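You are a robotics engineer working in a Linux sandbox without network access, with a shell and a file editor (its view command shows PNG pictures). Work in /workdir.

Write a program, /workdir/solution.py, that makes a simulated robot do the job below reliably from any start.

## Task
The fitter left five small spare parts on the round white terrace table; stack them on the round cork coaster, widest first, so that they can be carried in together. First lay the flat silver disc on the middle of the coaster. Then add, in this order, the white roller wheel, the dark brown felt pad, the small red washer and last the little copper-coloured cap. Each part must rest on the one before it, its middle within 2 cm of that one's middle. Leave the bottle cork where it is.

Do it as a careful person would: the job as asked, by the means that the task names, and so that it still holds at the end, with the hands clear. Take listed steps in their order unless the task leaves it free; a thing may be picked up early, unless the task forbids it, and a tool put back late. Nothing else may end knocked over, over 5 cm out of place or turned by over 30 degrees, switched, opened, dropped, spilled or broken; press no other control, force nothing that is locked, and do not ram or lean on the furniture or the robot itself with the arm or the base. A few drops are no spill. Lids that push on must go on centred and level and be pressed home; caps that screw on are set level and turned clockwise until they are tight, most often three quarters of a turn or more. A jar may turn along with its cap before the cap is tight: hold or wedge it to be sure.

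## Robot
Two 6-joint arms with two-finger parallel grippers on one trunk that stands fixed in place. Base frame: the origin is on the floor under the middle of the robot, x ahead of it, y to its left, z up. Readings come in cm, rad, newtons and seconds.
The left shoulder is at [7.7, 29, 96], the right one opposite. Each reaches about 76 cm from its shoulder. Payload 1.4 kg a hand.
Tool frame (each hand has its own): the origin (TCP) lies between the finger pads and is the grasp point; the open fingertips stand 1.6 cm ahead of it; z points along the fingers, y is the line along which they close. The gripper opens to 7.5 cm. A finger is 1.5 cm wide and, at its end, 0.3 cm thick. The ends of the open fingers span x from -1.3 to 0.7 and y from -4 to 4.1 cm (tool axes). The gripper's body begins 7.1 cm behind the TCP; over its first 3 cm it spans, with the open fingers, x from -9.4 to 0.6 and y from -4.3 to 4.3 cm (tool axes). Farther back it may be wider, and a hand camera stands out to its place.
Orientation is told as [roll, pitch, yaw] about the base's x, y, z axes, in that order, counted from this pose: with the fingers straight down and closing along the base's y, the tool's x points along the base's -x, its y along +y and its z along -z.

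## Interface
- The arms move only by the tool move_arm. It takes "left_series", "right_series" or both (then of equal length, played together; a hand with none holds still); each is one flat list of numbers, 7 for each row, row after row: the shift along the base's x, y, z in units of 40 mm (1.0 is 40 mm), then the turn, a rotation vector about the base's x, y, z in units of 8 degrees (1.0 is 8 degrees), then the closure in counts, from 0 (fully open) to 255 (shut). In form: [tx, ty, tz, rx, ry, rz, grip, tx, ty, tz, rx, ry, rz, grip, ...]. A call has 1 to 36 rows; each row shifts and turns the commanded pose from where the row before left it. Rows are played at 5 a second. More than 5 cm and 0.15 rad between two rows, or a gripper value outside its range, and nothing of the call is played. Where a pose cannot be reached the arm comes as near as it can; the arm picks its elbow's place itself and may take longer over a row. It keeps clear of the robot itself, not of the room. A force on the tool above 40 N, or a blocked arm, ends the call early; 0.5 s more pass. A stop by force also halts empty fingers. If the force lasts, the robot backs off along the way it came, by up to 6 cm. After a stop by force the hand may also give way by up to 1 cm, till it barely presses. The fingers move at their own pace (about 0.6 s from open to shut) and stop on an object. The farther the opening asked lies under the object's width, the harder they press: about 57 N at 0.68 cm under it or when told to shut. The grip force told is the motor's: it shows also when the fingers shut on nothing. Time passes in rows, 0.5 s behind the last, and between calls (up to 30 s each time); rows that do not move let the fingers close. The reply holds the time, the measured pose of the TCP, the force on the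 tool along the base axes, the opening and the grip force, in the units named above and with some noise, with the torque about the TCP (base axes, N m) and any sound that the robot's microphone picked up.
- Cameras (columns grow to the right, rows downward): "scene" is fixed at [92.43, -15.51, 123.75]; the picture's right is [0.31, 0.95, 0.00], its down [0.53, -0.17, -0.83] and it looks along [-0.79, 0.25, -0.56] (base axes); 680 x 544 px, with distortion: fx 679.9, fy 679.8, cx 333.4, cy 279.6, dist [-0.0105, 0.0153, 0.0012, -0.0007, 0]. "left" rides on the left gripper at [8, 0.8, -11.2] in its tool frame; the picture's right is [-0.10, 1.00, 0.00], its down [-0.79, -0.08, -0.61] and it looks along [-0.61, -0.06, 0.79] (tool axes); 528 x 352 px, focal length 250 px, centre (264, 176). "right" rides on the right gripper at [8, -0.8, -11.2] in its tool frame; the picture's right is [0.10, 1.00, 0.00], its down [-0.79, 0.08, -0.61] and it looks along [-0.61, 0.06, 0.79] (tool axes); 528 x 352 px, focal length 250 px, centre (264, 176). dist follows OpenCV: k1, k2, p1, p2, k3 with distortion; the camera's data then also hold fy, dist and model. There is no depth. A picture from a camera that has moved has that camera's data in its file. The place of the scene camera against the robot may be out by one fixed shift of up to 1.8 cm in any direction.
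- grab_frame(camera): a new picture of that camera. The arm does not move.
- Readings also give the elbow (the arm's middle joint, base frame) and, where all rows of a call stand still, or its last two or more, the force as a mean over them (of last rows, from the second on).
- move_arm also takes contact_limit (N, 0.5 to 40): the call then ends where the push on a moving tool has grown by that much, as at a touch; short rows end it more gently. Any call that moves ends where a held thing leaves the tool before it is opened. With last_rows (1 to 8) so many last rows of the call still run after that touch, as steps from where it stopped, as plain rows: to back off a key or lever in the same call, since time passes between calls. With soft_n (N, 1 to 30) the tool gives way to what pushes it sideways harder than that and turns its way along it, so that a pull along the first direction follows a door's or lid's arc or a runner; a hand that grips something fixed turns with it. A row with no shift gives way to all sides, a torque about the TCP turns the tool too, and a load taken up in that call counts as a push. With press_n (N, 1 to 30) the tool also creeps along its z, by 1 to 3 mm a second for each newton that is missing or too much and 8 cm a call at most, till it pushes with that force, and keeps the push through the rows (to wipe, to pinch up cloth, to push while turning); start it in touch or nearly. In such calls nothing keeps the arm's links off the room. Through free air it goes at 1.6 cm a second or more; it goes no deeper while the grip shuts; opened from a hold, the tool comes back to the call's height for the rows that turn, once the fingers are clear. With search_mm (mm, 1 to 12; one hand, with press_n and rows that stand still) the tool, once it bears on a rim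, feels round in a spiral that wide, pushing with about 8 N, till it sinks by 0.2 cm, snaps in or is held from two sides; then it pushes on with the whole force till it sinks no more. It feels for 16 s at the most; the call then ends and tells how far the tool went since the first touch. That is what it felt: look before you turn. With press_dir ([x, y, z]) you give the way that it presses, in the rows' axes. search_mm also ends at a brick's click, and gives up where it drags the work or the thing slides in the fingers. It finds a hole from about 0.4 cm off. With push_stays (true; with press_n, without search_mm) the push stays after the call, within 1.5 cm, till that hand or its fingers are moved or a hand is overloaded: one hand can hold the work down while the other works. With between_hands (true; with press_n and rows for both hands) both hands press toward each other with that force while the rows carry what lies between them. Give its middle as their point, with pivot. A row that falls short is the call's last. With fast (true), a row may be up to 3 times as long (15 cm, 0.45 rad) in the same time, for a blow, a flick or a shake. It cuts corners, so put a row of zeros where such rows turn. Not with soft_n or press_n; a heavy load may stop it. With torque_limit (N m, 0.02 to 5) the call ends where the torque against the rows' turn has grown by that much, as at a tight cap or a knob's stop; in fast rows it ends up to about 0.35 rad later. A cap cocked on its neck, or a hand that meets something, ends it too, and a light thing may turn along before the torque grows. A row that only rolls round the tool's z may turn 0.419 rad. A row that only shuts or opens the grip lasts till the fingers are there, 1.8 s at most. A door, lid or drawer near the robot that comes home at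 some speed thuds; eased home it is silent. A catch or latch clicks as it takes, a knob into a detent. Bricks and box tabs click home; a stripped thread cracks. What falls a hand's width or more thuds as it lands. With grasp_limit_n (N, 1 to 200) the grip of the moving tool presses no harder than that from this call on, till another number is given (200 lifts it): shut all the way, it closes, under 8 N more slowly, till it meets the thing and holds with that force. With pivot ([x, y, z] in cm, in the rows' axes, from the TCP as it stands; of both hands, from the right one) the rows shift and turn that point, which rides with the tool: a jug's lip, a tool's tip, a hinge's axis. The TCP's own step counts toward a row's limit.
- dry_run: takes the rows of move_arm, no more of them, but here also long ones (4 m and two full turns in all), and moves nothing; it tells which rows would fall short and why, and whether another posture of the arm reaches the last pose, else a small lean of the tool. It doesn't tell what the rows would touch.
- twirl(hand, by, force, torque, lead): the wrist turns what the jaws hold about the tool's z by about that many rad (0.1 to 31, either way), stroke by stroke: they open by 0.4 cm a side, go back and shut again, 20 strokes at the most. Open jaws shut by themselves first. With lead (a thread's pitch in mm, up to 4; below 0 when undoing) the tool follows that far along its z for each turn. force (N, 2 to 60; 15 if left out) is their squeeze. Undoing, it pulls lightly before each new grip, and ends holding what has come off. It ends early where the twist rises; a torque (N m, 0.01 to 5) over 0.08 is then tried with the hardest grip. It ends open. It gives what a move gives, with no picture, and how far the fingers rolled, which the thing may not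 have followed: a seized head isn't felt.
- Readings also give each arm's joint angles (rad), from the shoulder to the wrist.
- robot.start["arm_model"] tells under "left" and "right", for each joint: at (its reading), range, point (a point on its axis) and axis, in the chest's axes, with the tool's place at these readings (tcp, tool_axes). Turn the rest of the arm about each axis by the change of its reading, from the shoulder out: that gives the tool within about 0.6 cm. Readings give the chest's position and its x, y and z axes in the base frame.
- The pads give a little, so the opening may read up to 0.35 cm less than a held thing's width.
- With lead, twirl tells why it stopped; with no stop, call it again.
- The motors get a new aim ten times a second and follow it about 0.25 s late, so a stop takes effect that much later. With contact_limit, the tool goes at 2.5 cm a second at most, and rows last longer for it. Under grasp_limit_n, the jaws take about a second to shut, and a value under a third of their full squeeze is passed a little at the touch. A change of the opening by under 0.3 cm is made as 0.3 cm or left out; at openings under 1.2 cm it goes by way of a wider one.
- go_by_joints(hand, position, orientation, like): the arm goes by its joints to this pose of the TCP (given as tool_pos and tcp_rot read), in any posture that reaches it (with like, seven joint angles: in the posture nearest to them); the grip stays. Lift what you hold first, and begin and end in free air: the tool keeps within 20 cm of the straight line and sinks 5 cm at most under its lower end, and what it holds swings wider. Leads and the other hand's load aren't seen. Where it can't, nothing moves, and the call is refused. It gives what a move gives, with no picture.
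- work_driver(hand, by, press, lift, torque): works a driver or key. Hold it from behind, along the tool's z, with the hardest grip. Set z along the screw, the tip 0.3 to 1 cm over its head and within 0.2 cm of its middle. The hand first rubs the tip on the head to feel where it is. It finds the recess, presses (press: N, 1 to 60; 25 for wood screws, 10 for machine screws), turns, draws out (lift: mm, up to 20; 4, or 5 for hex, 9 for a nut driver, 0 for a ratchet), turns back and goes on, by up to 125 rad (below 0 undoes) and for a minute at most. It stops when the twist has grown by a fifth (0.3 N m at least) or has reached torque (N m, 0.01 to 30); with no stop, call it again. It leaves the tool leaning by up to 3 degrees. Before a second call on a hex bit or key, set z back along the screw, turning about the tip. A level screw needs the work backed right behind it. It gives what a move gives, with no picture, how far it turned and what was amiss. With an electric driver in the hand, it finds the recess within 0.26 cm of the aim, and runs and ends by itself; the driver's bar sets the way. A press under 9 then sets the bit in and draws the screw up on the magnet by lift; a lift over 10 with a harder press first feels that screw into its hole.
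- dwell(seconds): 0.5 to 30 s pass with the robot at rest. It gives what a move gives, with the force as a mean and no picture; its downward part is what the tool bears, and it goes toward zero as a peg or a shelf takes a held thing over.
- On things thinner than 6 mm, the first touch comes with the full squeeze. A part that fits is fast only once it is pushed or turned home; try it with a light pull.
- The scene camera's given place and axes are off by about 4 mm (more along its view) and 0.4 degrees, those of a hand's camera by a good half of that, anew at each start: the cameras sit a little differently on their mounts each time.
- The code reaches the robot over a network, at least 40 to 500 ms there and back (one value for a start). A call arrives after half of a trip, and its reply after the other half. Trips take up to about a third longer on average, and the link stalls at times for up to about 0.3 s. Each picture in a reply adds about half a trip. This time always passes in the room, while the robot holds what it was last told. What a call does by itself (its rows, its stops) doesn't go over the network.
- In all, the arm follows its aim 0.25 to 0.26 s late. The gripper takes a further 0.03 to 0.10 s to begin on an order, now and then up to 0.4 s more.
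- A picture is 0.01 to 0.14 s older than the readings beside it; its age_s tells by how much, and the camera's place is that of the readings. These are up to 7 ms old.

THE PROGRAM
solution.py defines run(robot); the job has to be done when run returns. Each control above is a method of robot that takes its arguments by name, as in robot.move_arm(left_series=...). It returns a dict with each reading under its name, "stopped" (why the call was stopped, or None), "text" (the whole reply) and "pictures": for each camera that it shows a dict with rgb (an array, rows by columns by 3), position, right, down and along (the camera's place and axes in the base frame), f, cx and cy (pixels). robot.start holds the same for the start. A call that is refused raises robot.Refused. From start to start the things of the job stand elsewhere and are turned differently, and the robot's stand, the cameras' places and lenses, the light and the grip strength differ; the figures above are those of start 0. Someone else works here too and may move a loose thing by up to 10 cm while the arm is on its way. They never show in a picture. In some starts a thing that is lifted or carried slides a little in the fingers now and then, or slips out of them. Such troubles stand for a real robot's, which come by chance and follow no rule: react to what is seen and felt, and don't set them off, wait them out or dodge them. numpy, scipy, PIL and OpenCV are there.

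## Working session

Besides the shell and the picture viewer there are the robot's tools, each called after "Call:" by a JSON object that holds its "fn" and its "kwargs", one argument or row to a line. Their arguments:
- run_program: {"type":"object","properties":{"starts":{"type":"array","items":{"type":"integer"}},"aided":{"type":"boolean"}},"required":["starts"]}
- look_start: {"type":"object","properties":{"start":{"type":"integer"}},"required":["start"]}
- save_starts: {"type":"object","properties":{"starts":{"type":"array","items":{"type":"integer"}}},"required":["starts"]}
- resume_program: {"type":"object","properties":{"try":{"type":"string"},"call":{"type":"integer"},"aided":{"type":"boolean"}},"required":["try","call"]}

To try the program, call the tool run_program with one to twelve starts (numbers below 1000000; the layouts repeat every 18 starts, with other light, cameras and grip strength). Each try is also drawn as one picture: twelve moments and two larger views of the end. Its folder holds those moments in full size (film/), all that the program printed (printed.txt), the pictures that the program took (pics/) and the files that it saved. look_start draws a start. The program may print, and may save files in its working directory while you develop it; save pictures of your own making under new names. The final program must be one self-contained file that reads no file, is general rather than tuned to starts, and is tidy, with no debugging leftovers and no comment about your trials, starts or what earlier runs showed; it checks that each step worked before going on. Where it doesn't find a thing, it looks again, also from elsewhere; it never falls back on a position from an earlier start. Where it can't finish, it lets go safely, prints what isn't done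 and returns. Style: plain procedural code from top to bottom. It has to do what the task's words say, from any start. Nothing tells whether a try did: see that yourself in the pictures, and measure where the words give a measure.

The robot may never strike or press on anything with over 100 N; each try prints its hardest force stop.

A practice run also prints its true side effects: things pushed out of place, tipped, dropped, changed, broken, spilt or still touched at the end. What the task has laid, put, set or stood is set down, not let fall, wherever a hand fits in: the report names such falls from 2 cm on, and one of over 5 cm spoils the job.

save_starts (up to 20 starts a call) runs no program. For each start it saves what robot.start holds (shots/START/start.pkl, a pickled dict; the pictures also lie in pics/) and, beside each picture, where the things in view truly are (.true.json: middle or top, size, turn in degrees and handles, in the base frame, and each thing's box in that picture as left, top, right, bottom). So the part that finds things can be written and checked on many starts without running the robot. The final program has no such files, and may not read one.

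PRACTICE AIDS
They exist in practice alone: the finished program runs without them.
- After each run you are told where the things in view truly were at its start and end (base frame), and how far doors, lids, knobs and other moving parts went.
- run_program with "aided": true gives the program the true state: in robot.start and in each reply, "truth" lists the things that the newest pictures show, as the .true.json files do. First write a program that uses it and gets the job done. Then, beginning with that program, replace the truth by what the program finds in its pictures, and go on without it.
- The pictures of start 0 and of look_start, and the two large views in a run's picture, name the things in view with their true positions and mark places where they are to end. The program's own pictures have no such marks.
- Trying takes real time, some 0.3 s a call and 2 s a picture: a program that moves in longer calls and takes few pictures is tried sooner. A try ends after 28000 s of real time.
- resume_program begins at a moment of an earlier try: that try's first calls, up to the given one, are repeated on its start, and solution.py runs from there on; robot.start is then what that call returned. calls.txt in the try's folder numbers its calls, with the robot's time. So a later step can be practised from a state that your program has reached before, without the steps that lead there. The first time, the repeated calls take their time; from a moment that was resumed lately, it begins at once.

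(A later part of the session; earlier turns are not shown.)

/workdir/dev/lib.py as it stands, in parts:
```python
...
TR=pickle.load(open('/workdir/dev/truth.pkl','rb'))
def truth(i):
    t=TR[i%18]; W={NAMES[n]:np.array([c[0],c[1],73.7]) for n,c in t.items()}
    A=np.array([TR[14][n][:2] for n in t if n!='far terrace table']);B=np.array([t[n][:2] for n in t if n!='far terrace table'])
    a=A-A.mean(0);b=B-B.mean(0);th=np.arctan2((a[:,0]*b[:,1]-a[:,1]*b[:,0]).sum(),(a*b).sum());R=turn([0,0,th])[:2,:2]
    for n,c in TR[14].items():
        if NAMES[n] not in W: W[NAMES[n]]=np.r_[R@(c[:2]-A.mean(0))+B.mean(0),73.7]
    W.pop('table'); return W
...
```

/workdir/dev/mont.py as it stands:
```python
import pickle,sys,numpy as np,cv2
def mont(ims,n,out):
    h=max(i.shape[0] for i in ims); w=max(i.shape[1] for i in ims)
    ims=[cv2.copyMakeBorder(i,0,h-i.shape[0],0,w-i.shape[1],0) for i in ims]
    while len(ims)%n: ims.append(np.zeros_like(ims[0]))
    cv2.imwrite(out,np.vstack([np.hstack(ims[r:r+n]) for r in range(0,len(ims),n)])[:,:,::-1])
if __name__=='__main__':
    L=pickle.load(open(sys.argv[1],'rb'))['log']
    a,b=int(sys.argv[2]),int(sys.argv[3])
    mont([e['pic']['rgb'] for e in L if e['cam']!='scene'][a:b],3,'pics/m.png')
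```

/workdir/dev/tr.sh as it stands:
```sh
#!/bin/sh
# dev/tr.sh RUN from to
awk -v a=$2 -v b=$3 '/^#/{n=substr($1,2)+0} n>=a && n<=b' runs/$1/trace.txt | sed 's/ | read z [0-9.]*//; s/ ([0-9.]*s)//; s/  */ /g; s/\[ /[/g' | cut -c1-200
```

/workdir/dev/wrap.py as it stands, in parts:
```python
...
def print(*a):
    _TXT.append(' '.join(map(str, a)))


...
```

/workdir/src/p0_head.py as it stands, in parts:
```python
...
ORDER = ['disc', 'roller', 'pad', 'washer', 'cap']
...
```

```bash
cd /workdir && cat dev/zoom.py | head -40; python3 dev/zoom.py pad 014_start26:166,176,181,184,197,201; dev/tr.sh 014_start26 100 164 | grep -v "look" | cut -c1-170
```

```text
# python3 dev/zoom.py name RUN:call,call RUN:call ...   zoom on one thing; top row raw, below with overlay
from lib import *
name=sys.argv[1]; ims=[]; ov=[]
for spec in sys.argv[2:]:
    run_,cs=spec.split(':'); calls=[int(c) for c in cs.split(',')]
    L=pickle.load(open(glob.glob(f'runs/{run_}/log.pkl')[0],'rb'))['log']; last=None
    for i,(k,a,r) in enumerate(L):
        if k=='view' and name in a['places']: last=a['places'][name]
        if k=='view' and a['n'] in calls:
            j=max(j for j in range(i) if L[j][0]=='grab_frame'); pic=L[j][2]['pictures'][a['camera']]
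            v=dict(a,rgb=pic['rgb']); c=project(v,last); half=max(4.5,SHAPES[name][0]*1.5)*v['focal'][0]/length(last-v['eye']); K=150/half
            M=np.array([[K,0,150-K*c[0]],[0,K,150-K*c[1]]]); im=cv2.warpAffine(pic['rgb'],M,(300,300),flags=cv2.INTER_CUBIC); o=im.copy()
            for n,b in a['places'].items():
                if (b-v['eye'])@v['axes'][:,2]<3: continue
                for u in project(v,outline(v,n,b)[0]+b):
                    if abs(u).max()<2000: cv2.circle(o,tuple((M@np.r_[u,1]).round().astype(int).tolist()),1,(0,220,0) if n in a['seen'] else (255,0,255),-1)
            cv2.putText(im,run_[-3:]+' #'+str(a['n']),(4,16),0,.55,(255,0,0),2); ims.append(np.vstack([im,o]))
mont(ims,5,'pics/m.png')
#100 139s r cmd [-0.56 -0.24 -5.26] got [-0.6 -0.08 -5.22] tip [32.87 7.07] h 2.23 roll -0.4 tilt 9.1 w 4.51 F [4. 3. 0.] g 0 miss [-0.12 -0.09 -2.24]
#102 141s r cmd [0.06 -0.13 -1.18] got [-0.01 -0.08 -1.19] tip [32.82 6.94] h 1.01 roll -0.3 tilt 8.5 w 4.51 F [-1. -2. 2.] g 0 miss [0.02 -0.07 -1.01]
#103 142s r cmd [0.07 -0.05 -0.58] got [0.08 0.03 -0.51] tip [32.9 6.99] h 0.49 roll 0.1 tilt 9.2 w 4.51 F [1. 0. 1.] g 0 miss [-0.07 -0.05 -0.5 ]
#105 144s r cmd [0.15 -0.23 -0.17] got [0.09 -0.17 -0.18] tip [32.85 6.96] h 0.26 roll 0.0 tilt 9.1 w 4.51 F [0. 1. 1.] g 0 miss [-0.02 -0.08 -0.26]
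#106 145s r cmd [0.06 -0.06 -0.36] got [-0.03 -0.05 -0.11] tip [32.81 6.92] h 0.15 roll 0.0 tilt 9.0 w 4.51 F [-2. -3. 1.] g 0 miss [0.04 -0.07 -0.15]
#107 146s r cmd [0.09 -0.01 -0.25] got [0.01 -0.01 -0.03] tip [32.82 6.91] h 0.12 roll 0.1 tilt 9.0 w 4.51 F [-3. -4. 3.] g 0 miss [0.05 -0.06 -0.12]
#108 147s r cmd [-0.13 0.29 0.8 ] got [0.05 0.16 0.05] tip [32.87 7.07] h 0.16 roll 0.1 tilt 9.2 w 4.51 F [-2. -2. 1.] g 0 miss [-0.12 -0.12 -0.17]
#110 151s r cmd [0. 0. 0.] got [-0.07 -0.03 0.04] tip [32.79 7. ] h 0.19 roll 0.2 tilt 9.1 w 2.69 F [-0. 0. 0.] g 14 miss [-0.01 -0.15 -0.19]
#111 152s r cmd [0.19 0.26 2.32] got [0.06 -0.06 1.33] tip [32.85 6.94] h 1.51 roll 0.1 tilt 9.1 w 2.69 F [1. 2. -2.] g 14
#113 156s r cmd [11.48 -11.05 1.84] got [11.65 -10.49 2.99] tip [44.3 -3.07] h 4.47 roll 0.0 tilt 10.3 w 2.69 F [-3. -1. 0.] g 14 miss [-0.5 -0.36 -2.43]
#115 157s r cmd [-0.31 -0.46 -1.32] got [-0.15 -0.51 -1.02] tip [44.17 -3.64] h 3.45 roll -0.3 tilt 9.5 w 2.69 F [-3. -3. 1.] g 13 miss [-0.12 0.15 -1.43]
#116 158s r cmd [-0.16 0.05 -0.81] got [-0.3 -0.13 -1.05] tip [43.84 -3.79] h 2.43 roll -0.1 tilt 8.5 w 2.69 F [-6. -3. 0.] g 14 miss [0.23 0.07 -0.4 ]
#118 160s r cmd [0.23 0.1 -0.12] got [0.14 0.09 -0.41] tip [44.01 -3.67] h 2.04 roll 0.2 tilt 8.9 w 2.69 F [-7. -4. 1.] g 14 miss [0.08 -0.04 0.01]
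#119 161s r cmd [-0.11 0.14 -0.02] got [-0.03 0.12 0.02] tip [43.98 -3.56] h 2.06 roll 0.0 tilt 9.0 w 2.69 F [1. 0. 1.] g 14 miss [0.03 -0.15 -0. ]
#120 163s r cmd [0. 0. 0.] got [-0.03 0.03 0. ] tip [43.95 -3.53] h 2.06 roll 0.0 tilt 9.0 w 3.70 F [3. 2. -0.] g 0 miss [0.04 -0.19 -0. ]
#121 165s r cmd [0.24 0.17 3.73] got [0.02 -0.04 2.47] tip [43.96 -3.57] h 4.52 roll 0.2 tilt 8.9 w 3.70 F [0. 1. -3.] g 0
** stacked disc [-0.06 0.09 0.02] roller [0.28 0.44 0.03] pad [-0.07 -0.07 0. ]
== washer: right tilt 9 swing 0 at [33.7 -12.78 73.58] level -0.00 tip_shift [-0. 0.24 0.13]
#123 168s r cmd [-10.55 -9.35 1.5 ] got [-10.23 -9.12 2.37] tip [33.73 -12.74] h 6.85 roll -0.1 tilt 9.4 w 7.49 F [4. 2. -1.] g 0 miss [-0.4 -0. -6.85]
#125 171s r cmd [-0.28 -0.46 -4.75] got [-0.25 -0.41 -4.26] tip [33.46 -12.91] h 2.67 roll 0.1 tilt 9.9 w 3.79 F [3. 3. 0.] g 0 miss [-0.08 -0.03 -2.68]
#127 172s r cmd [-0.09 -0.04 -1.4 ] got [-0.26 -0.18 -1.33] tip [33.24 -13.11] h 1.30 roll 0.0 tilt 8.8 w 3.79 F [-4. -1. 2.] g 0 miss [0.23 0.02 -1.29]
#128 174s r cmd [0.17 0.13 -0.73] got [0.09 0.06 -0.75] tip [33.33 -13.05] h 0.55 roll 0.0 tilt 8.6 w 3.79 F [-2. -1. 2.] g 0 miss [0.12 0.02 -0.55]
#130 175s r cmd [0.03 0.05 -0.31] got [0.45 0.3 -0.08] tip [33.85 -12.71] h 0.42 roll -0.1 tilt 9.7 w 3.79 F [-1. -0. 2.] g 0 miss [-0.51 0. -0.42]
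#131 176s r cmd [-0.41 -0.25 0.08] got [-0.45 -0.23 -0.17] tip [33.39 -12.94] h 0.26 roll 0.0 tilt 9.0 w 3.79 F [2. 1. 0.] g 0 miss [0.02 -0.04 -0.26]
#133 178s r cmd [0.01 0.01 -0.31] got [0.16 -0.01 -0.02] tip [33.57 -12.98] h 0.19 roll 0.0 tilt 9.1 w 3.79 F [-0. 0. 2.] g 0 miss [-0.12 0.09 -0.18]
#134 179s r cmd [0.28 0.24 0.35] got [0.01 0.12 0.02] tip [33.58 -12.86] h 0.20 roll 0.0 tilt 9.3 w 3.79 F [0. -0. -1.] g 0 miss [-0.19 -0.01 -0.2 ]
#136 183s r cmd [0. 0. 0.] got [0.04 0. 0.01] tip [33.65 -12.87] h 0.19 roll 0.0 tilt 9.4 w 0.00 F [0. 0. 1.] g 11 miss [-0.24 0.04 -0.18]
#137 184s r cmd [0. 0. 0.] got [0.01 -0.02 0. ] tip [33.66 -12.89] h 0.19 roll 0.0 tilt 9.4 w 3.00 F [1. 0. 1.] g 0 miss [-0.24 0.07 -0.18]
#138 186s r cmd [0.28 0.17 3.51] got [-0.04 -0.06 2.77] tip [33.59 -12.97] h 2.95 roll 0.0 tilt 9.2 w 3.00 F [0. 1. -3.] g 0 miss [-0.14 0.09 -2.94]
Setback: the fingers missed the washer
#139 188s r cmd [-0.27 -0.13 -0.72] got [0.08 0.11 -0.04] tip [33.68 -12.85] h 2.90 roll 0.0 tilt 9.3 w 3.00 F [-2. -0. 1.] g 0 miss [-0.27 0.04 -2.9 ]
#140 190s r cmd [0.24 0.14 3.51] got [-0.1 -0.12 2.86] tip [33.54 -12.99] h 5.75 roll 0.1 tilt 9.0 w 3.00 F [-0. 1. -2.] g 0 miss [-0.09 0.07 -5.75]
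== washer: right tilt 9 swing 30 at [33.73 -12.77 73.66] level 0.01 tip_shift [-0.01 0.24 0.14]
#141 193s r cmd [-0.13 0.38 0.26] got [0.3 0.51 0.62] tip [34.01 -12.92] h 6.35 roll -0.3 tilt 10.0 w 7.46 F [3. 2. -2.] g 0 miss [-0.36 0.36 -6.35]
#143 195s r cmd [-0.4 -0.3 -4.24] got [-0.42 -0.22 -3.8 ] tip [33.55 -13.01] h 2.64 roll 0.1 tilt 9.4 w 4.22 F [-5. -2. 2.] g 0 miss [-0.07 -0.06 -2.64]
#145 197s r cmd [0.06 -0.15 -1.42] got [0.26 0.05 -1.2 ] tip [33.8 -12.89] h 1.46 roll -0.3 tilt 9.4 w 3.62 F [0. -0. 1.] g 0 miss [-0.28 0.1 -1.45]
#146 198s r cmd [-0.21 -0.2 -0.82] got [-0.33 -0.36 -0.9 ] tip [33.45 -13.26] h 0.58 roll 0.2 tilt 8.5 w 3.62 F [-1. 0. 1.] g 0 miss [0.21 -0.04 -0.57]
#148 200s r cmd [0.25 0.04 -0.27] got [0.36 0.21 -0.16] tip [33.71 -12.91] h 0.38 roll -0.1 tilt 9.2 w 3.62 F [-1. 0. 2.] g 0 miss [-0.21 0.02 -0.38]
#149 201s r cmd [-0.11 -0.18 -0.18] got [-0.13 -0.12 -0.25] tip [33.58 -13.03] h 0.14 roll -0.1 tilt 9.2 w 3.62 F [-0. 0. 2.] g 0 miss [-0.05 -0.04 -0.13]
#151 202s r cmd [0.02 -0.08 -0.23] got [-0.01 -0.13 -0.3 ] tip [33.56 -13.13] h -0.16 roll -0.1 tilt 9.1 w 3.62 F [-3. -1. 3.] g 0 miss [0.05 -0.01 0.17]
#152 204s r cmd [0.04 0.05 -0.2 ] got [0. 0. 0.] tip [33.56 -13.13] h -0.16 roll -0.1 tilt 9.1 w 3.62 F [-2. 0. 3.] g 0 miss [0.05 -0.01 0.17]
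#153 205s r cmd [0.12 0.23 0.38] got [0.05 0.13 0. ] tip [33.62 -13. ] h -0.16 roll -0.3 tilt 9.3 w 3.62 F [-1. -1. 1.] g 0 miss [-0.09 -0.02 0.17]
#155 208s r cmd [0. 0. 0.] got [0.05 -0.03 -0.04] tip [33.69 -13.07] h -0.21 roll -0.2 tilt 9.4 w 1.87 F [-1. -1. 2.] g 14 miss [-0.06 0.08 0.22]
#156 210s r cmd [0.28 0.18 2.11] got [-0.17 -0.12 1.4 ] tip [33.51 -13.2 ] h 1.18 roll -0.2 tilt 9.3 w 1.87 F [0. 0. -4.] g 14
FAULT #158 washer at 8.1 from the stack
#158 214s r cmd [10.54 9.11 2.45] got [10.99 9.18 3.28] tip [44.41 -3.67] h 4.38 roll -0.4 tilt 9.9 w 0.00 F [-9. -6. 0.] g 19 miss [-0.45 0.22 -2.11]
Setback: the washer has slipped out
#159 215s r cmd [0.1 -0.1 0.12] got [0.14 0.04 0.02] tip [44.56 -3.62] h 4.39 roll -0.3 tilt 10.2 w 0.00 F [-2. -1. 1.] g 19 miss [-0.6 0.25 -2.13]
#160 217s r cmd [0.21 0.14 3.73] got [-0.15 -0.11 2.54] tip [44.39 -3.74] h 6.93 roll -0.3 tilt 9.7 w 0.00 F [-0. 1. -1.] g 19 miss [-0.4 0.27 -4.67]
#161 219s r cmd [0. 0. 0.] got [0.01 0.01 0.3 ] tip [44.4 -3.73] h 7.23 roll -0.3 tilt 9.7 w 7.44 F [-1. -0. -2.] g 0
#163 224s r cmd [-18.76 -37.84 17.48] got [-18.67 -37.52 17.94] tip [25.72 -40.5 ] h 25.06 roll -0.3 tilt 9.1 w 7.44 F [2. -0. -1.] g 0
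== washer: right tilt 9 swing 0 at [38.55 -8.94 73.7 ] level -0.00 tip_shift [0.02 0.25 0.09]
```

View /workdir/pics/m.png

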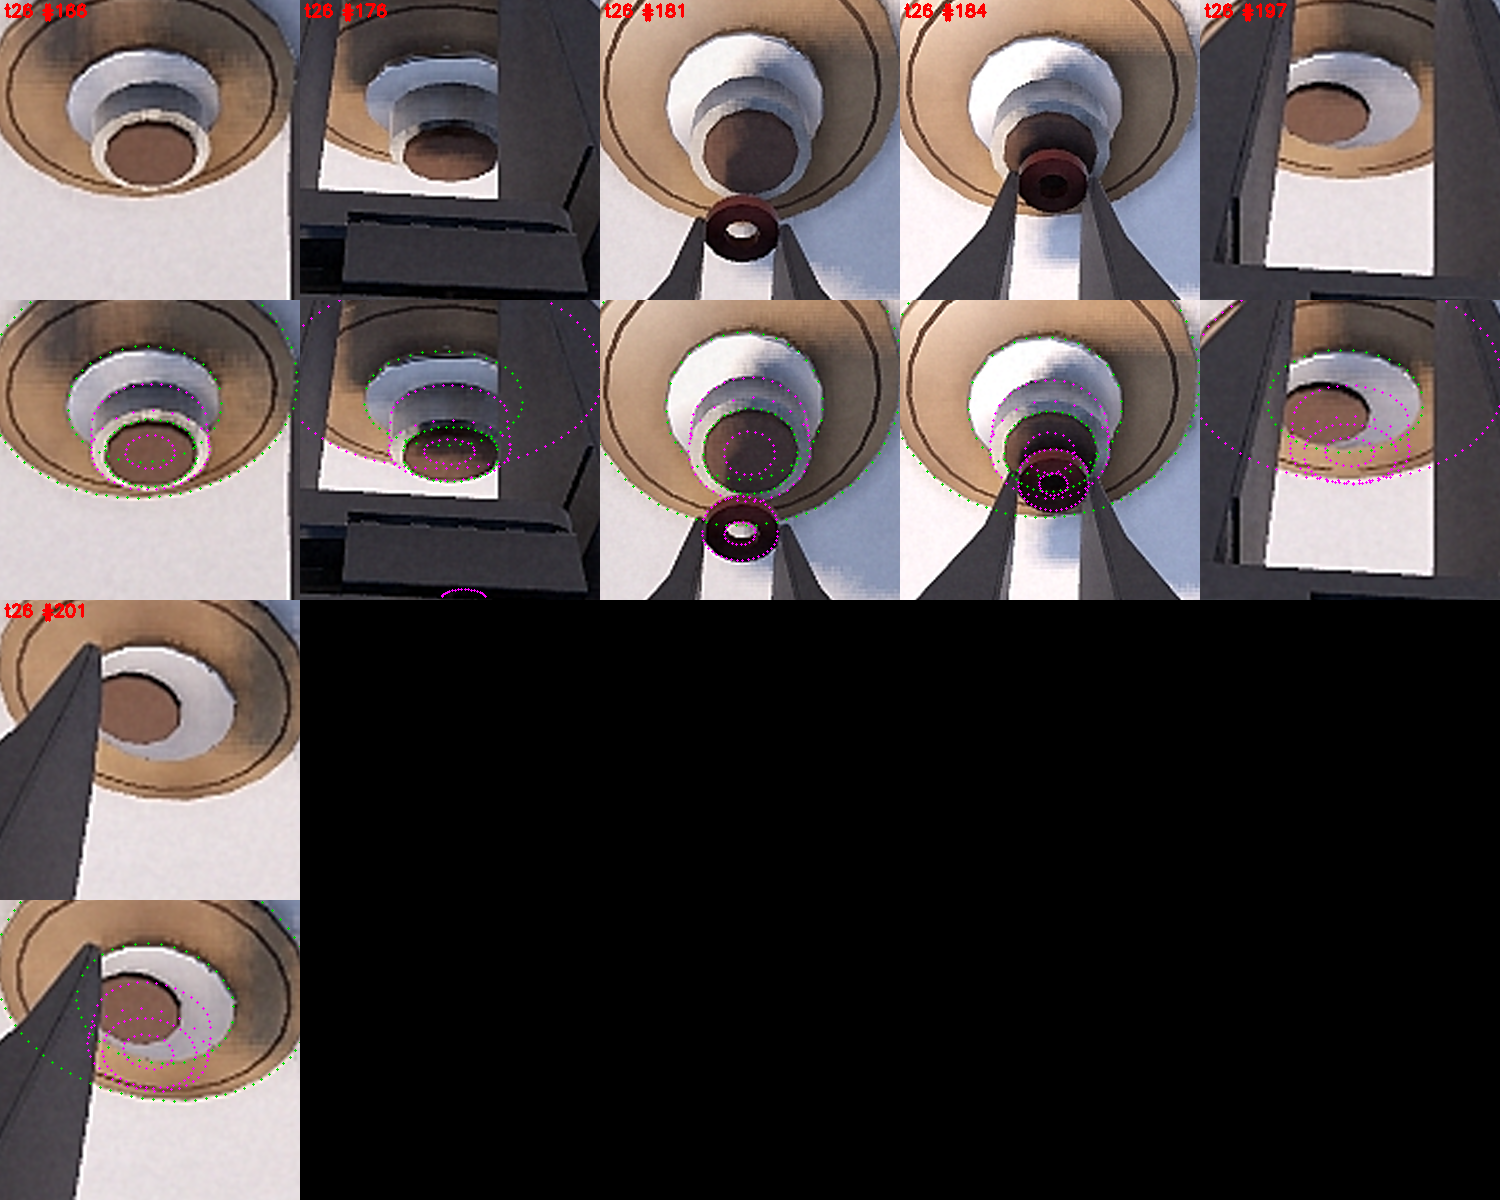

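```bash
cd /workdir && cat > /tmp/a.py <<'E'
import pickle
L=[e for e in pickle.load(open('runs/014_start26/log.pkl','rb'))['log'] if e[0] not in('view','world')]
for n in (184,185,186,189):
    k,a,r=L[n-1]
    print(n,k,{x:(y if not isinstance(y,list) else len(y)) for x,y in a.items()})
    if k=='move_arm':
        print(r['text'][:900]); print([round(v,3) for v in a.get('right_series',[])][:35])
    for t in r.get('truth',[]) or []:
        if isinstance(t,dict) and any(w in str(t.get('name')) for w in ('roller','pad','washer','screen')): print('   ',{x:t[x] for x in t if x not in('box','size')})
E
python3 /tmp/a.py | cut -c1-260; grep -l "40 N" runs/*/trace.txt; ls runs/014_start26; grep -i -h "hardest" runs/014_start26/* 2>/dev/null | head
```

```text
184 grab_frame {'camera': 'right'}
    {'name': 'shower screen', 'centre': [45.1, -3.9, 74.3], 'yaw': 172.0, 'tilt': 0, 'foot_top_z': [74.1, 74.5]}
    {'name': 'door roller', 'centre': [45.4, -3.4, 75.1], 'yaw': -144.0, 'tilt': 0, 'foot_top_z': [74.5, 75.7]}
    {'name': 'felt pad', 'centre': [45.3, -3.5, 75.9], 'yaw': 166.0, 'tilt': 0, 'foot_top_z': [75.7, 76.1]}
    {'name': 'tap washer', 'centre': [45.4, -3.3, 77.0], 'yaw': 175.0, 'tilt': 0, 'foot_top_z': [76.8, 77.2]}
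185 move_arm {'right_series': 21}
time: 251.4
left_tool_pos: [27.36, 41.48, 101.57]
left_tcp_rot: [-0.058, -0.243, 0.48]
left_ft_force: [0.1, -0.2, 0.3]
left_wrist_torque: [-0.02, -0.03, 0.0]
left_gripper_width: 7.49
left_gripper_force: 0.0
left_joint angles: [-0.532, -0.155, 0.0, 1.813, 1.244, 1.501, -0.051]
left_elbow: [4.2, 28.9, 122.09]
right_tool_pos: [45.3, -2.82, 78.02]
right_tcp_rot: [0.009, -0.154, 0.622]
right_ft_force: [-1.7, -1.4, 1.0]
right_wrist_torque: [-0.02, -0.02, 0.03]
right_gripper_width: 1.92
right_gripper_force: 9.6
right_joint angles: [0.602, 1.012, 0.0, 1.103, 0.873, 1.56, -0.019]
right_elbow: [26.1, -16.2, 109.99]
right joints allow a turn about the tool's z of: [2.094, -2.094]
chest position: [-0.02, 0.02, 96.0]
chest axes: [[1.0, 0.0, 0.0], [0.0, 1.0, 0.0], [0.0, 0.0, 1.0]]
stops so far: 1, the hardest at 40 N
stopped in row 3 (right hand): the force on the tool passed its limit at 40 N (the re
[-0.006, -0.02, -0.058, -0.012, -0.002, -0.009, 255.0, -0.006, -0.02, -0.058, -0.012, -0.002, -0.009, 255.0, 0.0, 0.0, 0.0, 0.0, 0.0, 0.0, 255.0]
    {'name': 'shower screen', 'centre': [45.1, -3.9, 74.3], 'yaw': 172.0, 'tilt': 0, 'foot_top_z': [74.1, 74.5]}
    {'name': 'door roller', 'centre': [47.3, -11.3, 74.3], 'yaw': -165.0, 'tilt': 0, 'foot_top_z': [73.7, 74.9]}
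    {'name': 'felt pad', 'centre': [45.6, -4.3, 74.7], 'yaw': 165.0, 'tilt': 0, 'foot_top_z': [74.5, 74.9]}
    {'name': 'tap washer', 'centre': [45.2, -3.3, 76.3], 'yaw': 175.0, 'tilt': 0, 'foot_top_z': [76.1, 76.5]}
186 move_arm {'right_series': 63}
time: 253.8
left_tool_pos: [27.36, 41.47, 101.57]
left_tcp_rot: [-0.058, -0.243, 0.48]
left_ft_force: [-0.2, -0.4, 0.0]
left_wrist_torque: [0.04, -0.03, 0.03]
left_gripper_width: 7.49
left_gripper_force: 0.0
left_joint angles: [-0.532, -0.157, 0.0, 1.813, 1.246, 1.501, -0.051]
left_elbow: [4.2, 28.9, 122.09]
right_tool_pos: [37.99, -8.33, 78.59]
right_tcp_rot: [0.002, -0.143, 0.616]
right_ft_force: [2.4, 3.1, -1.6]
right_wrist_torque: [-0.01, 0.04, 0.03]
right_gripper_width: 1.92
right_gripper_force: 9.0
right_joint angles: [0.595, 0.668, 0.0, 1.716, 0.613, 1.566, -0.019]
right_elbow: [21.19, -19.7, 116.71]
right joints allow a turn about the tool's z of: [2.094, -2.094]
chest position: [-0.02, 0.02, 96.0]
chest axes: [[1.0, 0.0, 0.0], [0.0, 1.0, 0.0], [0.0, 0.0, 1.0]]
stops so far: 1, the hardest at 40 N
[-0.002, 0.001, 0.105, -0.009, -0.035, -0.009, 255.0, -0.002, 0.001, 0.105, -0.009, -0.035, -0.009, 255.0, -0.13, -0.101, 0.005, -0.001, 0.001, -0.003, 255.0, -0.325, -0.251, 0.012, -0.002, 0.003, -0.009, 255.0, -0.422, -0.327, 0.016, -0.003, 0.003, -0.011, 25
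    {'name': 'shower screen', 'centre': [45.1, -3.9, 74.3], 'yaw': 172.0, 'tilt': 0, 'foot_top_z': [74.1, 74.5]}
    {'name': 'door roller', 'centre': [47.3, -11.3, 74.3], 'yaw': -165.0, 'tilt': 0, 'foot_top_z': [73.7, 74.9]}
    {'name': 'felt pad', 'centre': [45.6, -4.3, 74.7], 'yaw': 165.0, 'tilt': 0, 'foot_top_z': [74.5, 74.9]}
    {'name': 'tap washer', 'centre': [37.7, -8.6, 77.0], 'yaw': 175.0, 'tilt': 1, 'foot_top_z': [76.8, 77.2]}
189 grab_frame {'camera': 'right'}
    {'name': 'shower screen', 'centre': [45.1, -3.9, 74.3], 'yaw': 172.0, 'tilt': 0, 'foot_top_z': [74.1, 74.5]}
    {'name': 'door roller', 'centre': [47.3, -11.3, 74.3], 'yaw': -165.0, 'tilt': 0, 'foot_top_z': [73.7, 74.9]}
    {'name': 'felt pad', 'centre': [45.6, -4.3, 74.7], 'yaw': 165.0, 'tilt': 0, 'foot_top_z': [74.5, 74.9]}
    {'name': 'tap washer', 'centre': [38.2, -8.7, 75.1], 'yaw': 174.0, 'tilt': 1, 'foot_top_z': [74.9, 75.3]}
runs/014_start26/trace.txt
calls.txt
film
film.png
log.pkl
pics
printed.txt
solution.py
trace.txt
```

```bash
cd /workdir && cat dev/e6.py dev/lib.py dev/replay.py | cut -c1-220; ls shots | head -3; python3 - <<'E'
import json,glob
import numpy as np
f=sorted(glob.glob('shots/0/pics/*scene*.true.json'))[0]
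for t in json.load(open(f)) if isinstance(json.load(open(f)),list) else json.load(open(f)).get('things'): print({k:v for k,v in t.items() if k!='box'})
E
```

```text
from lib import *
s=pickle.load(open('shots/15/start.pkl','rb')); w=make_world(s); note(w,s); w['x'][0]=73.7
remember(w,'coaster',np.array([50.6,-6.3,73.7]),.1)
for x in (18,22,26,60,64,66,68,70,72):
    o=[]
    for y in (-40,-30,-20,-10,0,10,20):
        remember(w,'cap',np.array([x,y,73.7]),.1)
        try: g=choose_grasp(w,'cap'); o.append('%s%2.0f/%3.0f'%(g['hand'][0],np.degrees(g['tilt']),np.degrees(g['swing'])))
        except Setback: o.append('   -   ')
    print(x,*o)
import glob,pickle,json,sys
sys.path.insert(0,'/workdir/dev')
for f in sorted(glob.glob('/workdir/src/p*.py')): exec(compile(open(f).read(),f,'exec'))
from mont import mont
np.set_printoptions(precision=2,suppress=True,linewidth=200)
NAMES={'shower screen':'disc','cork coaster':'coaster','door roller':'roller','felt pad':'pad','tap washer':'washer','pipe cap':'cap','far terrace table':'table','cork':'cork'}
TR=pickle.load(open('/workdir/dev/truth.pkl','rb'))
def truth(i):
    t=TR[i%18]; W={NAMES[n]:np.array([c[0],c[1],73.7]) for n,c in t.items()}
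    A=np.array([TR[14][n][:2] for n in t if n!='far terrace table']);B=np.array([t[n][:2] for n in t if n!='far terrace table'])
    a=A-A.mean(0);b=B-B.mean(0);th=np.arctan2((a[:,0]*b[:,1]-a[:,1]*b[:,0]).sum(),(a*b).sum());R=turn([0,0,th])[:2,:2]
    for n,c in TR[14].items():
        if NAMES[n] not in W: W[NAMES[n]]=np.r_[R@(c[:2]-A.mean(0))+B.mean(0),73.7]
    W.pop('table'); return W
def draw(view,places,k=2,mask=True):
    im=cv2.resize(view['rgb'],None,fx=k,fy=k,interpolation=cv2.INTER_CUBIC)
    if mask:
        cs,_=cv2.findContours(cv2.resize((view['edge'][...,2]>.5).astype(np.uint8),None,fx=k,fy=k,interpolation=0),cv2.RETR_LIST,cv2.CHAIN_APPROX_NONE); cv2.drawContours(im,cs,-1,(255,0,255),1)
    for n,b in places.items():
        if (b-view['eye'])@view['axes'][:,2]<3: continue
        P,N=outline(view,n,b)
        for u in project(view,P+b):
            if abs(u).max()<2000: cv2.circle(im,(int((u[0]+.5)*k),int((u[1]+.5)*k)),1 if k>1 else 0,(0,200,0),-1)
    return im
# replay logged replies through the present source; report the first call that differs
from lib import *
from multiprocessing import Pool
import io,contextlib
class End(BaseException): pass
class Fake:
    class Refused(Exception): pass
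    def __init__(s,D): s.start=D['start']; s.L=[x for x in D['log'] if x[0] not in('view','world')]; s.n=0; s.worst=0
    def __getattr__(s,name):
        def call(**k):
            if s.n>=len(s.L): raise End('extra call')
            n,a,r=s.L[s.n]; s.n+=1
            if n!=name or set(a)!=set(k): raise End('other call')
            for key in k:
                if key.endswith('series'):
                    if len(k[key])!=len(a[key]): raise End('other length')
                    s.worst=max(s.worst,np.abs(np.subtract(k[key],a[key])).max())
            return r
        return call
def one(f):
    cv2.setNumThreads(1); R=Fake(pickle.load(open(f,'rb'))); msg='same'
    try:
        with contextlib.redirect_stdout(io.StringIO()): run(R)
    except End as e: msg=e
    print(f,msg,R.n,len(R.L),'%.4f'%R.worst,flush=True)
with Pool(2) as p: p.map(one,sorted(glob.glob('runs/'+sys.argv[1]+'/log.pkl')),1)
0
1
10
{'name': 'shower screen', 'centre': [46.2, 16.9, 73.9], 'size': [4.8, 4.8, 0.4], 'yaw': 175.0, 'tilt': 0, 'foot_top_z': [73.7, 74.1]}
{'name': 'cork coaster', 'centre': [45.0, 1.9, 73.9], 'size': [9.6, 9.6, 0.4], 'yaw': 175.0, 'tilt': 0, 'foot_top_z': [73.7, 74.1]}
{'name': 'door roller', 'centre': [41.9, -12.9, 74.3], 'size': [3.6, 3.6, 1.2], 'yaw': 175.0, 'tilt': 0, 'foot_top_z': [73.7, 74.9]}
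{'name': 'felt pad', 'centre': [36.0, 14.7, 73.9], 'size': [2.8, 2.8, 0.4], 'yaw': 175.0, 'tilt': 0, 'foot_top_z': [73.7, 74.1]}
{'name': 'tap washer', 'centre': [33.4, -5.2, 73.9], 'size': [2.0, 2.0, 0.4], 'yaw': 175.0, 'tilt': 0, 'foot_top_z': [73.7, 74.1]}
{'name': 'pipe cap', 'centre': [55.8, -1.9, 74.4], 'size': [1.9, 1.9, 1.4], 'yaw': 175.0, 'tilt': 0, 'foot_top_z': [73.7, 75.1]}
{'name': 'far terrace table', 'centre': [58.0, 0.9, 36.6], 'size': [84.0, 84.0, 74.2], 'yaw': 175.0, 'tilt': 0, 'foot_top_z': [-0.5, 73.7]}
{'name': 'cork', 'centre': [61.0, 12.7, 75.7], 'size': [2.3, 2.3, 4.0], 'yaw': 175.0, 'tilt': 0, 'foot_top_z': [73.7, 77.7]}
```

```bash
cd /workdir && dev/tr.sh 014_start26 200 520 | grep -E "^(==|\*\*|Setback|FAULT| STOP|Not|All)" | cut -c1-150; dev/tr.sh 014_start31 60 110 | cut -c1-200 | head -60
```

```text
Setback: the washer does not lie on the middle of the pad
== washer: right tilt 6 swing 0 at [43.14 -5.59 76.09] level 2.32 tip_shift [-0.02 0.25 0.15]
Setback: the fingers missed the washer
== washer: right tilt 6 swing 30 at [43.16 -5.59 76.05] level 2.30 tip_shift [0.01 0.25 0.09]
Setback: the fingers missed the washer
== washer: right tilt 6 swing -30 at [43.16 -5.58 76.04] level 2.30 tip_shift [-0.03 0.25 0.16]
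Setback: the fingers missed the washer
== washer: left tilt 15 swing 0 at [43.19 -5.57 76.08] level 2.28 tip_shift [-0. -0.26 -0.11]
Setback: the washer is not where it was
== washer: right tilt 6 swing 0 at [43.73 -4.17 76.05] level 2.29 tip_shift [0.01 0.25 0.1 ]
Setback: the washer is not where it was
Setback: the washer is not to be seen
== washer: right tilt 6 swing 0 at [43.64 -4.12 76.06] level 2.29 tip_shift [-0.01 0.25 0.13]
Setback: the washer is not where it was
== washer: right tilt 6 swing 30 at [43.13 -5.37 76.03] level 2.27 tip_shift [-0.01 0.25 0.13]
Setback: the washer is not where it was
== washer: right tilt 6 swing 0 at [43.47 -5.78 76.05] level 2.27 tip_shift [-0.01 0.25 0.13]
Setback: the washer is not where it was
Setback: the washer is not to be seen
== washer: right tilt 6 swing 0 at [43.61 -4.14 76.07] level 2.26 tip_shift [-0.01 0.25 0.13]
Setback: the washer is not where it was
== washer: right tilt 6 swing 30 at [43.12 -5.37 76.02] level 2.25 tip_shift [-0.01 0.25 0.13]
Setback: the washer is not where it was
== washer: right tilt 6 swing 0 at [43.43 -5.73 76.03] level 2.25 tip_shift [-0.01 0.25 0.13]
Setback: the washer is not where it was
Setback: the washer is not to be seen
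Not stacked: washer, cap
#60 93s l cmd [-0.02 -0. -0.39] got [0.17 -0.09 -0.36] tip [36.22 -4.73] h 0.58 roll -0.1 tilt 6.2 w 5.34 F [-4. 2. 0.] g 0 miss [-0.2 -0.08 -0.25]
#61 95s l cmd [-0.19 0.09 -0.21] got [-0.24 0.05 -0.38] tip [35.99 -4.67] h 0.21 roll -0.0 tilt 6.1 w 5.34 F [1. 0. 1.] g 0 miss [-0. 0.06 0.12]
#62 look left z 73.67 roller 0.72 | h 0.16 roll 0.0 miss [-0.01 0.02 0.18]
#63 97s l cmd [0.26 -0.14 0.38] got [0.04 -0.02 0.11] tip [36.06 -4.67] h 0.27 roll 0.0 tilt 6.0 w 5.34 F [0. 2. 0.] g 0 miss [-0.05 0.01 0.07]
#64 look left z 73.67 roller 0.75 | h 0.20 roll 0.1 miss [-0.05 0.01 0.14]
#65 100s l cmd [0. 0. 0.] got [-0.02 -0.05 -0.04] tip [36.04 -4.71] h 0.16 roll 0.1 tilt 6.1 w 3.50 F [-2. 3. 0.] g 12 miss [-0.08 0.05 0.18]
#66 102s l cmd [0.21 -0.24 2.33] got [-0.08 0.16 1.17] tip [35.94 -4.55] h 1.34 roll 0.0 tilt 5.4 w 3.50 F [-0. 1. -1.] g 12
#67 look left z 73.67 | h 1.34 roll 0.1 miss [-9.78 11.08 -0.44] held 0.92 [0. -0.04 0. ] near 0.92
#68 106s l cmd [2.33 14.94 0.72] got [2.39 14.46 1.31] tip [37.92 9.64] h 2.77 roll 0.1 tilt 6.4 w 3.50 F [5. -4. -2.] g 13 miss [-0.32 0.35 -1.88]
#69 look left z 73.73 coaster 0.89 washer 0.86 cork 0.58 disc 0.94 | h 2.86 roll 0.1 miss [-0.13 0.56 -1.98] held 0.90 [0.02 0. 0. ] near 0.90
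#70 108s l cmd [0.19 0.55 -1.09] got [0.48 0.33 -0.21] tip [38.13 9.88] h 2.62 roll 0.0 tilt 7.3 w 3.50 F [-1. -1. 0.] g 12 miss [-0.39 0.04 -1.75]
#71 109s l cmd [-0.28 0.22 -0.99] got [-0.41 0.29 -1.08] tip [37.69 10.19] h 1.59 roll -0.1 tilt 6.0 w 3.50 F [-2. 1. 2.] g 12 miss [0.14 0.02 -0.71]
#72 look left z 73.73 coaster 0.91 washer 0.83 cork 0.60 disc 0.95 | h 1.66 roll -0.0 miss [0.11 -0.04 -0.79] held 0.88 [0.02 0.02 0. ] near 0.88
#73 111s l cmd [0.06 -0.12 -0.48] got [-0.1 -0.03 -0.43] tip [37.65 10.19] h 1.25 roll -0.1 tilt 5.9 w 3.50 F [-3. 2. 2.] g 12 miss [0.19 0.01 -0.37]
#74 112s l cmd [0.16 -0.1 -0.26] got [0.05 -0.03 -0.09] tip [37.69 10.16] h 1.16 roll -0.1 tilt 5.8 w 3.50 F [-5. 2. 3.] g 12 miss [0.13 0.01 -0.28]
#75 look left z 73.73 coaster 0.90 washer 0.89 disc 0.94 | h 1.16 roll -0.1 miss [0.15 -0.07 -0.28] held 0.77 [-0.06 0. 0. ] near 0.77
#76 114s l cmd [0.13 -0.13 -0.2 ] got [0.15 -0.15 -0.01] tip [37.87 10.08] h 1.14 roll -0.1 tilt 5.9 w 3.50 F [-4. 2. 3.] g 13 miss [-0.02 0.01 -0.25]
#77 116s l cmd [-0.02 0.02 -0.2 ] got [0.02 0.03 -0.01] tip [37.89 10.11] h 1.13 roll -0.1 tilt 5.9 w 3.50 F [-2. 3. 4.] g 12 miss [-0.02 -0.02 -0.24]
#78 look left z 73.72 coaster 0.91 washer 0.93 disc 0.93 | h 1.16 roll -0.1 miss [-0.01 -0.04 -0.26] held 0.77 [0.02 -0.02 0. ] near 0.77
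#79 117s l cmd [-0.05 -0.01 -0.21] got [-0.03 -0.04 -0.01] tip [37.86 10.08] h 1.15 roll -0.2 tilt 5.8 w 3.50 F [-2. 1. 5.] g 12 miss [-0.03 0.02 -0.26]
#80 119s l cmd [-0.21 -0.06 0.99] got [-0.05 -0.05 0.08] tip [37.81 10.04] h 1.23 roll -0.1 tilt 5.8 w 3.50 F [-2. 2. 1.] g 12 miss [-0.01 0.09 -0.34]
#81 120s l cmd [0. 0. 0.] got [0.01 0.01 0. ] tip [37.82 10.05] h 1.23 roll -0.1 tilt 5.8 w 4.52 F [-2. 2. 2.] g 0 miss [-0.02 0.07 -0.34]
#82 122s l cmd [0.27 -0.16 3.6 ] got [0. 0. 2.69] tip [37.81 10.03] h 3.89 roll -0.1 tilt 6.0 w 4.52 F [1. -0. -3.] g 0
#83 look left z 73.73 coaster 0.89 washer 0.87 cap 0.63 cork 0.94 disc 0.94 roller 0.83 | h 3.74 roll 0.0 miss [0.21 -0. -2.84]
** stacked disc [0.12 -0.16 0.03] roller [0.21 -0.1 0.01]
== pad: left tilt 0 swing 0 at [27.74 21.93 73.73] level -0.00 tip_shift [0.02 0.09 -0.11]
#84 126s l cmd [-10.06 12.29 1.98] got [-9.9 11.85 2.6 ] tip [27.53 21.65] h 6.60 roll -0.1 tilt 0.3 w 7.51 F [3. -2. -2.] g 0 miss [-0.31 0.36 -6.6 ]
#85 look left z 73.77 coaster 0.87 pad 0.95 washer 0.84 disc 0.88 roller 0.89 | h 6.48 roll -0.0 miss [-0.4 0.22 -6.48]
#86 128s l cmd [-0.32 0.35 -4.34] got [-0.03 0.4 -3.88] tip [27.64 22.05] h 2.62 roll -0.0 tilt 1.1 w 4.49 F [-3. 0. 3.] g 0 miss [-0.27 -0.14 -2.63]
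#87 look left z 73.77 -pad 0.04 washer 0.91 | h 2.60 roll 0.1 miss [-0.29 -0.17 -2.61]
Setback: the pad is not where it was
#88 131s l cmd [0.16 -0.2 0.17] got [-0.02 -0.05 0.04] tip [27.65 22.02] h 2.63 roll 0.1 tilt 1.0 w 4.49 F [-0. 0. 1.] g 0 miss [-0.29 -0.12 -2.64]
#89 133s l cmd [0.27 -0.09 3.37] got [-0.06 -0.07 2.84] tip [27.56 21.96] h 5.44 roll 0.1 tilt 0.9 w 4.49 F [1. -0. -2.] g 0 miss [-0.23 -0.03 -5.45]
#90 136s l cmd [-2.02 20.27 19.48] got [-1.77 20.08 19.74] tip [25.88 40.65] h 24.79 roll 0.5 tilt 9.5 w 4.49 F [-2. -2. -2.] g 0
#91 look scene z 73.71 coaster 0.98 washer 0.89 cap 0.85 cork 0.84 disc 0.92 roller 0.83 pad 0.98
== pad: left tilt 0 swing 0 at [19.5 22.91 73.71] level -0.00 tip_shift [-0.03 0.09 -0.02]
#92 139s l cmd [-6.76 -19.13 -19.18] got [-4. -11.72 -11.45] tip [21.66 29.8 ] h 13.53 roll 0.7 tilt 3.9 w 7.51 F [1. 0. 1.] g 0
#93 look left z 73.72 coaster 0.73 washer 0.81 cork 0.59 pad 0.97 | h 13.62 roll 0.6 miss [-1.95 -7.39 -13.65]
#94 141s l cmd [-2.88 -7.58 -11.67] got [-0.11 -0.02 -0.24] tip [21.58 29.92] h 13.40 roll 0.6 tilt 3.4 w 5.71 F [-1. 1. 1.] g 0
#95 look left z 73.73 coaster 0.91 washer 0.83 disc 0.93 roller 0.89 pad 0.97 | h 13.35 roll 0.7 miss [-1.75 -7.44 -13.37]
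#96 143s l cmd [-2.69 -7.61 -6.91] got [0.02 -0.05 0. ] tip [21.57 29.9 ] h 13.35 roll 0.6 tilt 3.5 w 4.49 F [0. 0. 1.] g 0
#97 144s l cmd [-2.7 -7.56 -6.91] got [0. 0. 0.] tip [21.57 29.9 ] h 13.35 roll 0.6 tilt 3.5 w 4.49 F [-0. 0. 1.] g 0
#98 look left z 73.75 coaster 0.88 washer 0.83 disc 0.90 roller 0.87 pad 0.97 | h 13.31 roll 0.7 miss [-1.72 -7.44 -13.34]
#99 146s l cmd [-2.67 -7.62 -6.9 ] got [0.02 -0.05 0. ] tip [21.56 29.89] h 13.31 roll 0.6 tilt 3.6 w 4.49 F [0. 1. 1.] g 0
#100 147s l cmd [-2.69 -7.57 -6.9 ] got [0. 0. 0.] tip [21.56 29.89] h 13.31 roll 0.6 tilt 3.6 w 4.49 F [0. -1. 1.] g 0
#101 look left z 73.76 coaster 0.87 washer 0.82 disc 0.89 roller 0.87 pad 0.97 | h 13.29 roll 0.6 miss [-1.72 -7.43 -13.32]
#102 148s l cmd [-2.67 -7.62 -6.89] got [0.02 -0.05 0. ] tip [21.55 29.89] h 13.29 roll 0.6 tilt 3.6 w 4.49 F [0. 1. 1.] g 0
#103 150s l cmd [-2.69 -7.57 -6.89] got [0. 0. 0.] tip [21.55 29.89] h 13.29 roll 0.6 tilt 3.6 w 4.49 F [0. -0. 2.] g 0
#104 look left z 73.76 coaster 0.87 washer 0.82 disc 0.89 roller 0.87 pad 0.97 | h 13.27 roll 0.6 miss [-1.72 -7.43 -13.29]
#105 151s l cmd [-2.67 -7.63 -6.88] got [0.02 -0.05 0. ] tip [21.55 29.89] h 13.27 roll 0.5 tilt 3.6 w 4.49 F [1. -0. 0.] g 0
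#106 152s l cmd [-2.69 -7.58 -6.88] got [0. 0. 0.] tip [21.55 29.89] h 13.27 roll 0.5 tilt 3.6 w 4.49 F [0. -0. 1.] g 0
#107 look left z 73.77 coaster 0.89 washer 0.82 disc 0.89 roller 0.87 pad 0.97 | h 13.26 roll 0.6 miss [-1.71 -7.43 -13.29]
#108 154s l cmd [-2.66 -7.63 -6.87] got [0.02 -0.05 0. ] tip [21.53 29.89] h 13.26 roll 0.5 tilt 3.7 w 4.49 F [0. 0. 1.] g 0
#109 155s l cmd [-2.68 -7.58 -6.88] got [0. 0. 0.] tip [21.53 29.89] h 13.26 roll 0.5 tilt 3.7 w 4.49 F [-0. 0. 0.] g 0
#110 look left z 73.77 coaster 0.89 washer 0.82 disc 0.89 roller 0.87 pad 0.97 | h 13.25 roll 0.6 miss [-1.71 -7.42 -13.27]
```

```bash
cd /workdir && cat > dev/e7.py <<'E'
from lib import *
# where could a moved part come to lie?
P=set()
for i in range(18):
    t=TR[i]; W=truth(i); tb=t.get('far terrace table')
    print(i,None if tb is None else np.array(tb[:2]),' '.join('%s %s'%(n[:4],W[n][:2].round(0)) for n in ['coaster']+ORDER))
    if tb is None: continue
    for n in ORDER:
        for x in range(10,80,2):
            for y in range(-50,51,2):
                if np.hypot(x-W[n][0],y-W[n][1])<=10 and np.hypot(x-tb[0],y-tb[1])<=42-3: P.add((x,y))
for x in range(10,34,2): print('%2d'%x,''.join('#' if (x,y) in P else '.' for y in range(-40,41,2)))
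pickle.dump(P,open('dev/dest.pkl','wb'))
E
cd /workdir && python3 dev/e7.py
```

```text
0 [58.   0.9] coas [45.  2.] disc [46. 17.] roll [ 42. -13.] pad [36. 15.] wash [33. -5.] cap [56. -2.]
1 [ 50.  -15.3] coas [ 37. -15.] disc [37.  0.] roll [ 35. -30.] pad [27. -3.] wash [ 26. -23.] cap [ 48. -18.]
2 [56.7 -7.1] coas [44. -6.] disc [45.  9.] roll [ 40. -21.] pad [35.  7.] wash [ 32. -13.] cap [ 54. -10.]
3 [56.5  4.7] coas [44.  4.] disc [43. 19.] roll [ 42. -11.] pad [33. 16.] wash [33. -4.] cap [55.  2.]
4 [53.8  1.6] coas [41.  1.] disc [40. 16.] roll [ 40. -14.] pad [30. 12.] wash [30. -8.] cap [52. -2.]
5 [60.7 -0.1] coas [48. -0.] disc [47. 15.] roll [ 46. -15.] pad [37. 11.] wash [37. -9.] cap [59. -3.]
6 [55.1  8.5] coas [42.  8.] disc [42. 24.] roll [40. -6.] pad [32. 21.] wash [31.  1.] cap [53.  6.]
7 [58.6 -3.9] coas [46. -5.] disc [45. 10.] roll [ 44. -20.] pad [35.  7.] wash [ 35. -13.] cap [57. -7.]
8 [58.1 -2.9] coas [45. -4.] disc [44. 11.] roll [ 44. -19.] pad [34.  7.] wash [ 35. -13.] cap [56. -6.]
9 [56.  -5.3] coas [43. -6.] disc [42.  9.] roll [ 41. -21.] pad [33.  6.] wash [ 32. -14.] cap [54. -8.]
10 [60.3  0.5] coas [47.  2.] disc [49. 16.] roll [ 44. -13.] pad [38. 14.] wash [36. -6.] cap [58. -2.]
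11 None coas [50. -1.] disc [51. 14.] roll [ 47. -16.] pad [40. 11.] wash [38. -9.] cap [60. -5.]
12 [60.1  1.7] coas [47.  1.] disc [46. 16.] roll [ 46. -14.] pad [36. 12.] wash [37. -8.] cap [58. -2.]
13 [52.1 10.2] coas [39. 10.] disc [39. 25.] roll [37. -5.] pad [29. 22.] wash [28.  2.] cap [50.  7.]
14 [56.2 -0.3] coas [43. -0.] disc [43. 15.] roll [ 41. -15.] pad [33. 12.] wash [32. -8.] cap [54. -3.]
15 None coas [51. -6.] disc [50.  9.] roll [ 49. -21.] pad [40.  5.] wash [ 40. -15.] cap [62. -9.]
16 [51.2 15.6] coas [38. 14.] disc [37. 29.] roll [38. -1.] pad [27. 25.] wash [28.  5.] cap [50. 12.]
17 [58.7 -0.4] coas [46. -2.] disc [44. 13.] roll [ 45. -17.] pad [35. 10.] wash [ 36. -10.] cap [57. -4.]
10 .........................................
12 .........................................
14 .........................................
16 ........##...............................
18 ......######.....####..........####......
20 .....########...##########...########....
22 ....#################################....
24 ....##################################...
26 ...###################################...
28 ..####################################...
30 .######################################..
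32 .######################################..
```

```bash
cd /workdir && cat > /tmp/a.py <<'E'
import pickle,glob,re
for f in sorted(glob.glob('runs/01[0-4]*/log.pkl')):
    L=[e for e in pickle.load(open(f,'rb'))['log'] if e[0] not in('view','world')]
    h=[(i+1,[l for l in r['text'].split('\n') if 'short by' in l][0][:230]) for i,(k,a,r) in enumerate(L) if 'short by' in r['text']]
    if h: print(f,len(h),h[0])
E
python3 /tmp/a.py; cat runs/015_start31/solution.py | tail -45 | cut -c1-200
```

```text
runs/010_start110/log.pkl 1 (35, 'left hand out of reach, approached as far as the arm can: row 22 (row 22: joint 4 at its end (1 is at the shoulder); short by 0.6 cm and 0.017 rad)')
runs/010_start111/log.pkl 1 (34, 'left hand out of reach, approached as far as the arm can: row 19 (row 19: joint 4 at its end (1 is at the shoulder); short by 0.5 cm and 0.017 rad)')
runs/010_start112/log.pkl 3 (39, 'left hand out of reach, approached as far as the arm can: row 19 (row 19: joint 4 at its end (1 is at the shoulder); short by 0.7 cm and 0.017 rad)')
runs/014_start31/log.pkl 302 (92, "left hand out of reach, approached as far as the arm can: row 8 (row 8: the arm would meet the robot's body; short by 3.2 cm and 0.122 rad)")
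import numpy as np
from scipy.spatial.transform import Rotation as R
def run(robot):
    s=robot.start; p0=np.array(s['left_tool_pos']); r0=R.from_euler('xyz',s['left_tcp_rot']); first=2
    for b in (0,-35,-60):
      for swing in (0,45,-45):
        out=[]
        for tilt in (0,-12,-24):
            o=''
            for rad in (11,13,15,17,19,21):
                if swing and tilt==-24: continue
                u=np.array([np.cos(np.radians(b)),np.sin(np.radians(b)),0]); base=np.array([6,30,73.7+1.6])
                rot=R.from_euler('xyz',[0,-tilt,b+swing],degrees=True); p,r=p0,r0; rows=[]
                for q in (base+26*u+[0,0,6],base+rad*u+[0,0,6],base+rad*u):
                    rows+=[*((q-p)/4),*(np.degrees((rot*r.inv()).as_rotvec())/8),0]; p,r=q,rot
                rep=robot.dry_run(left_series=[float(x) for x in rows]); t=rep['text']
                bad='short' in t
                if first==2 and bad or first==1 and not bad: print(list(rep),t[:400]); first-=1
                import re
                o+=(re.search(r'rows? (\d)',t)[1]+('b' if 'body' in t else 'o') if bad else '..')+' '
            out.append('t%d %s'%(tilt,o))
        print(b,swing,' | '.join(out))
```

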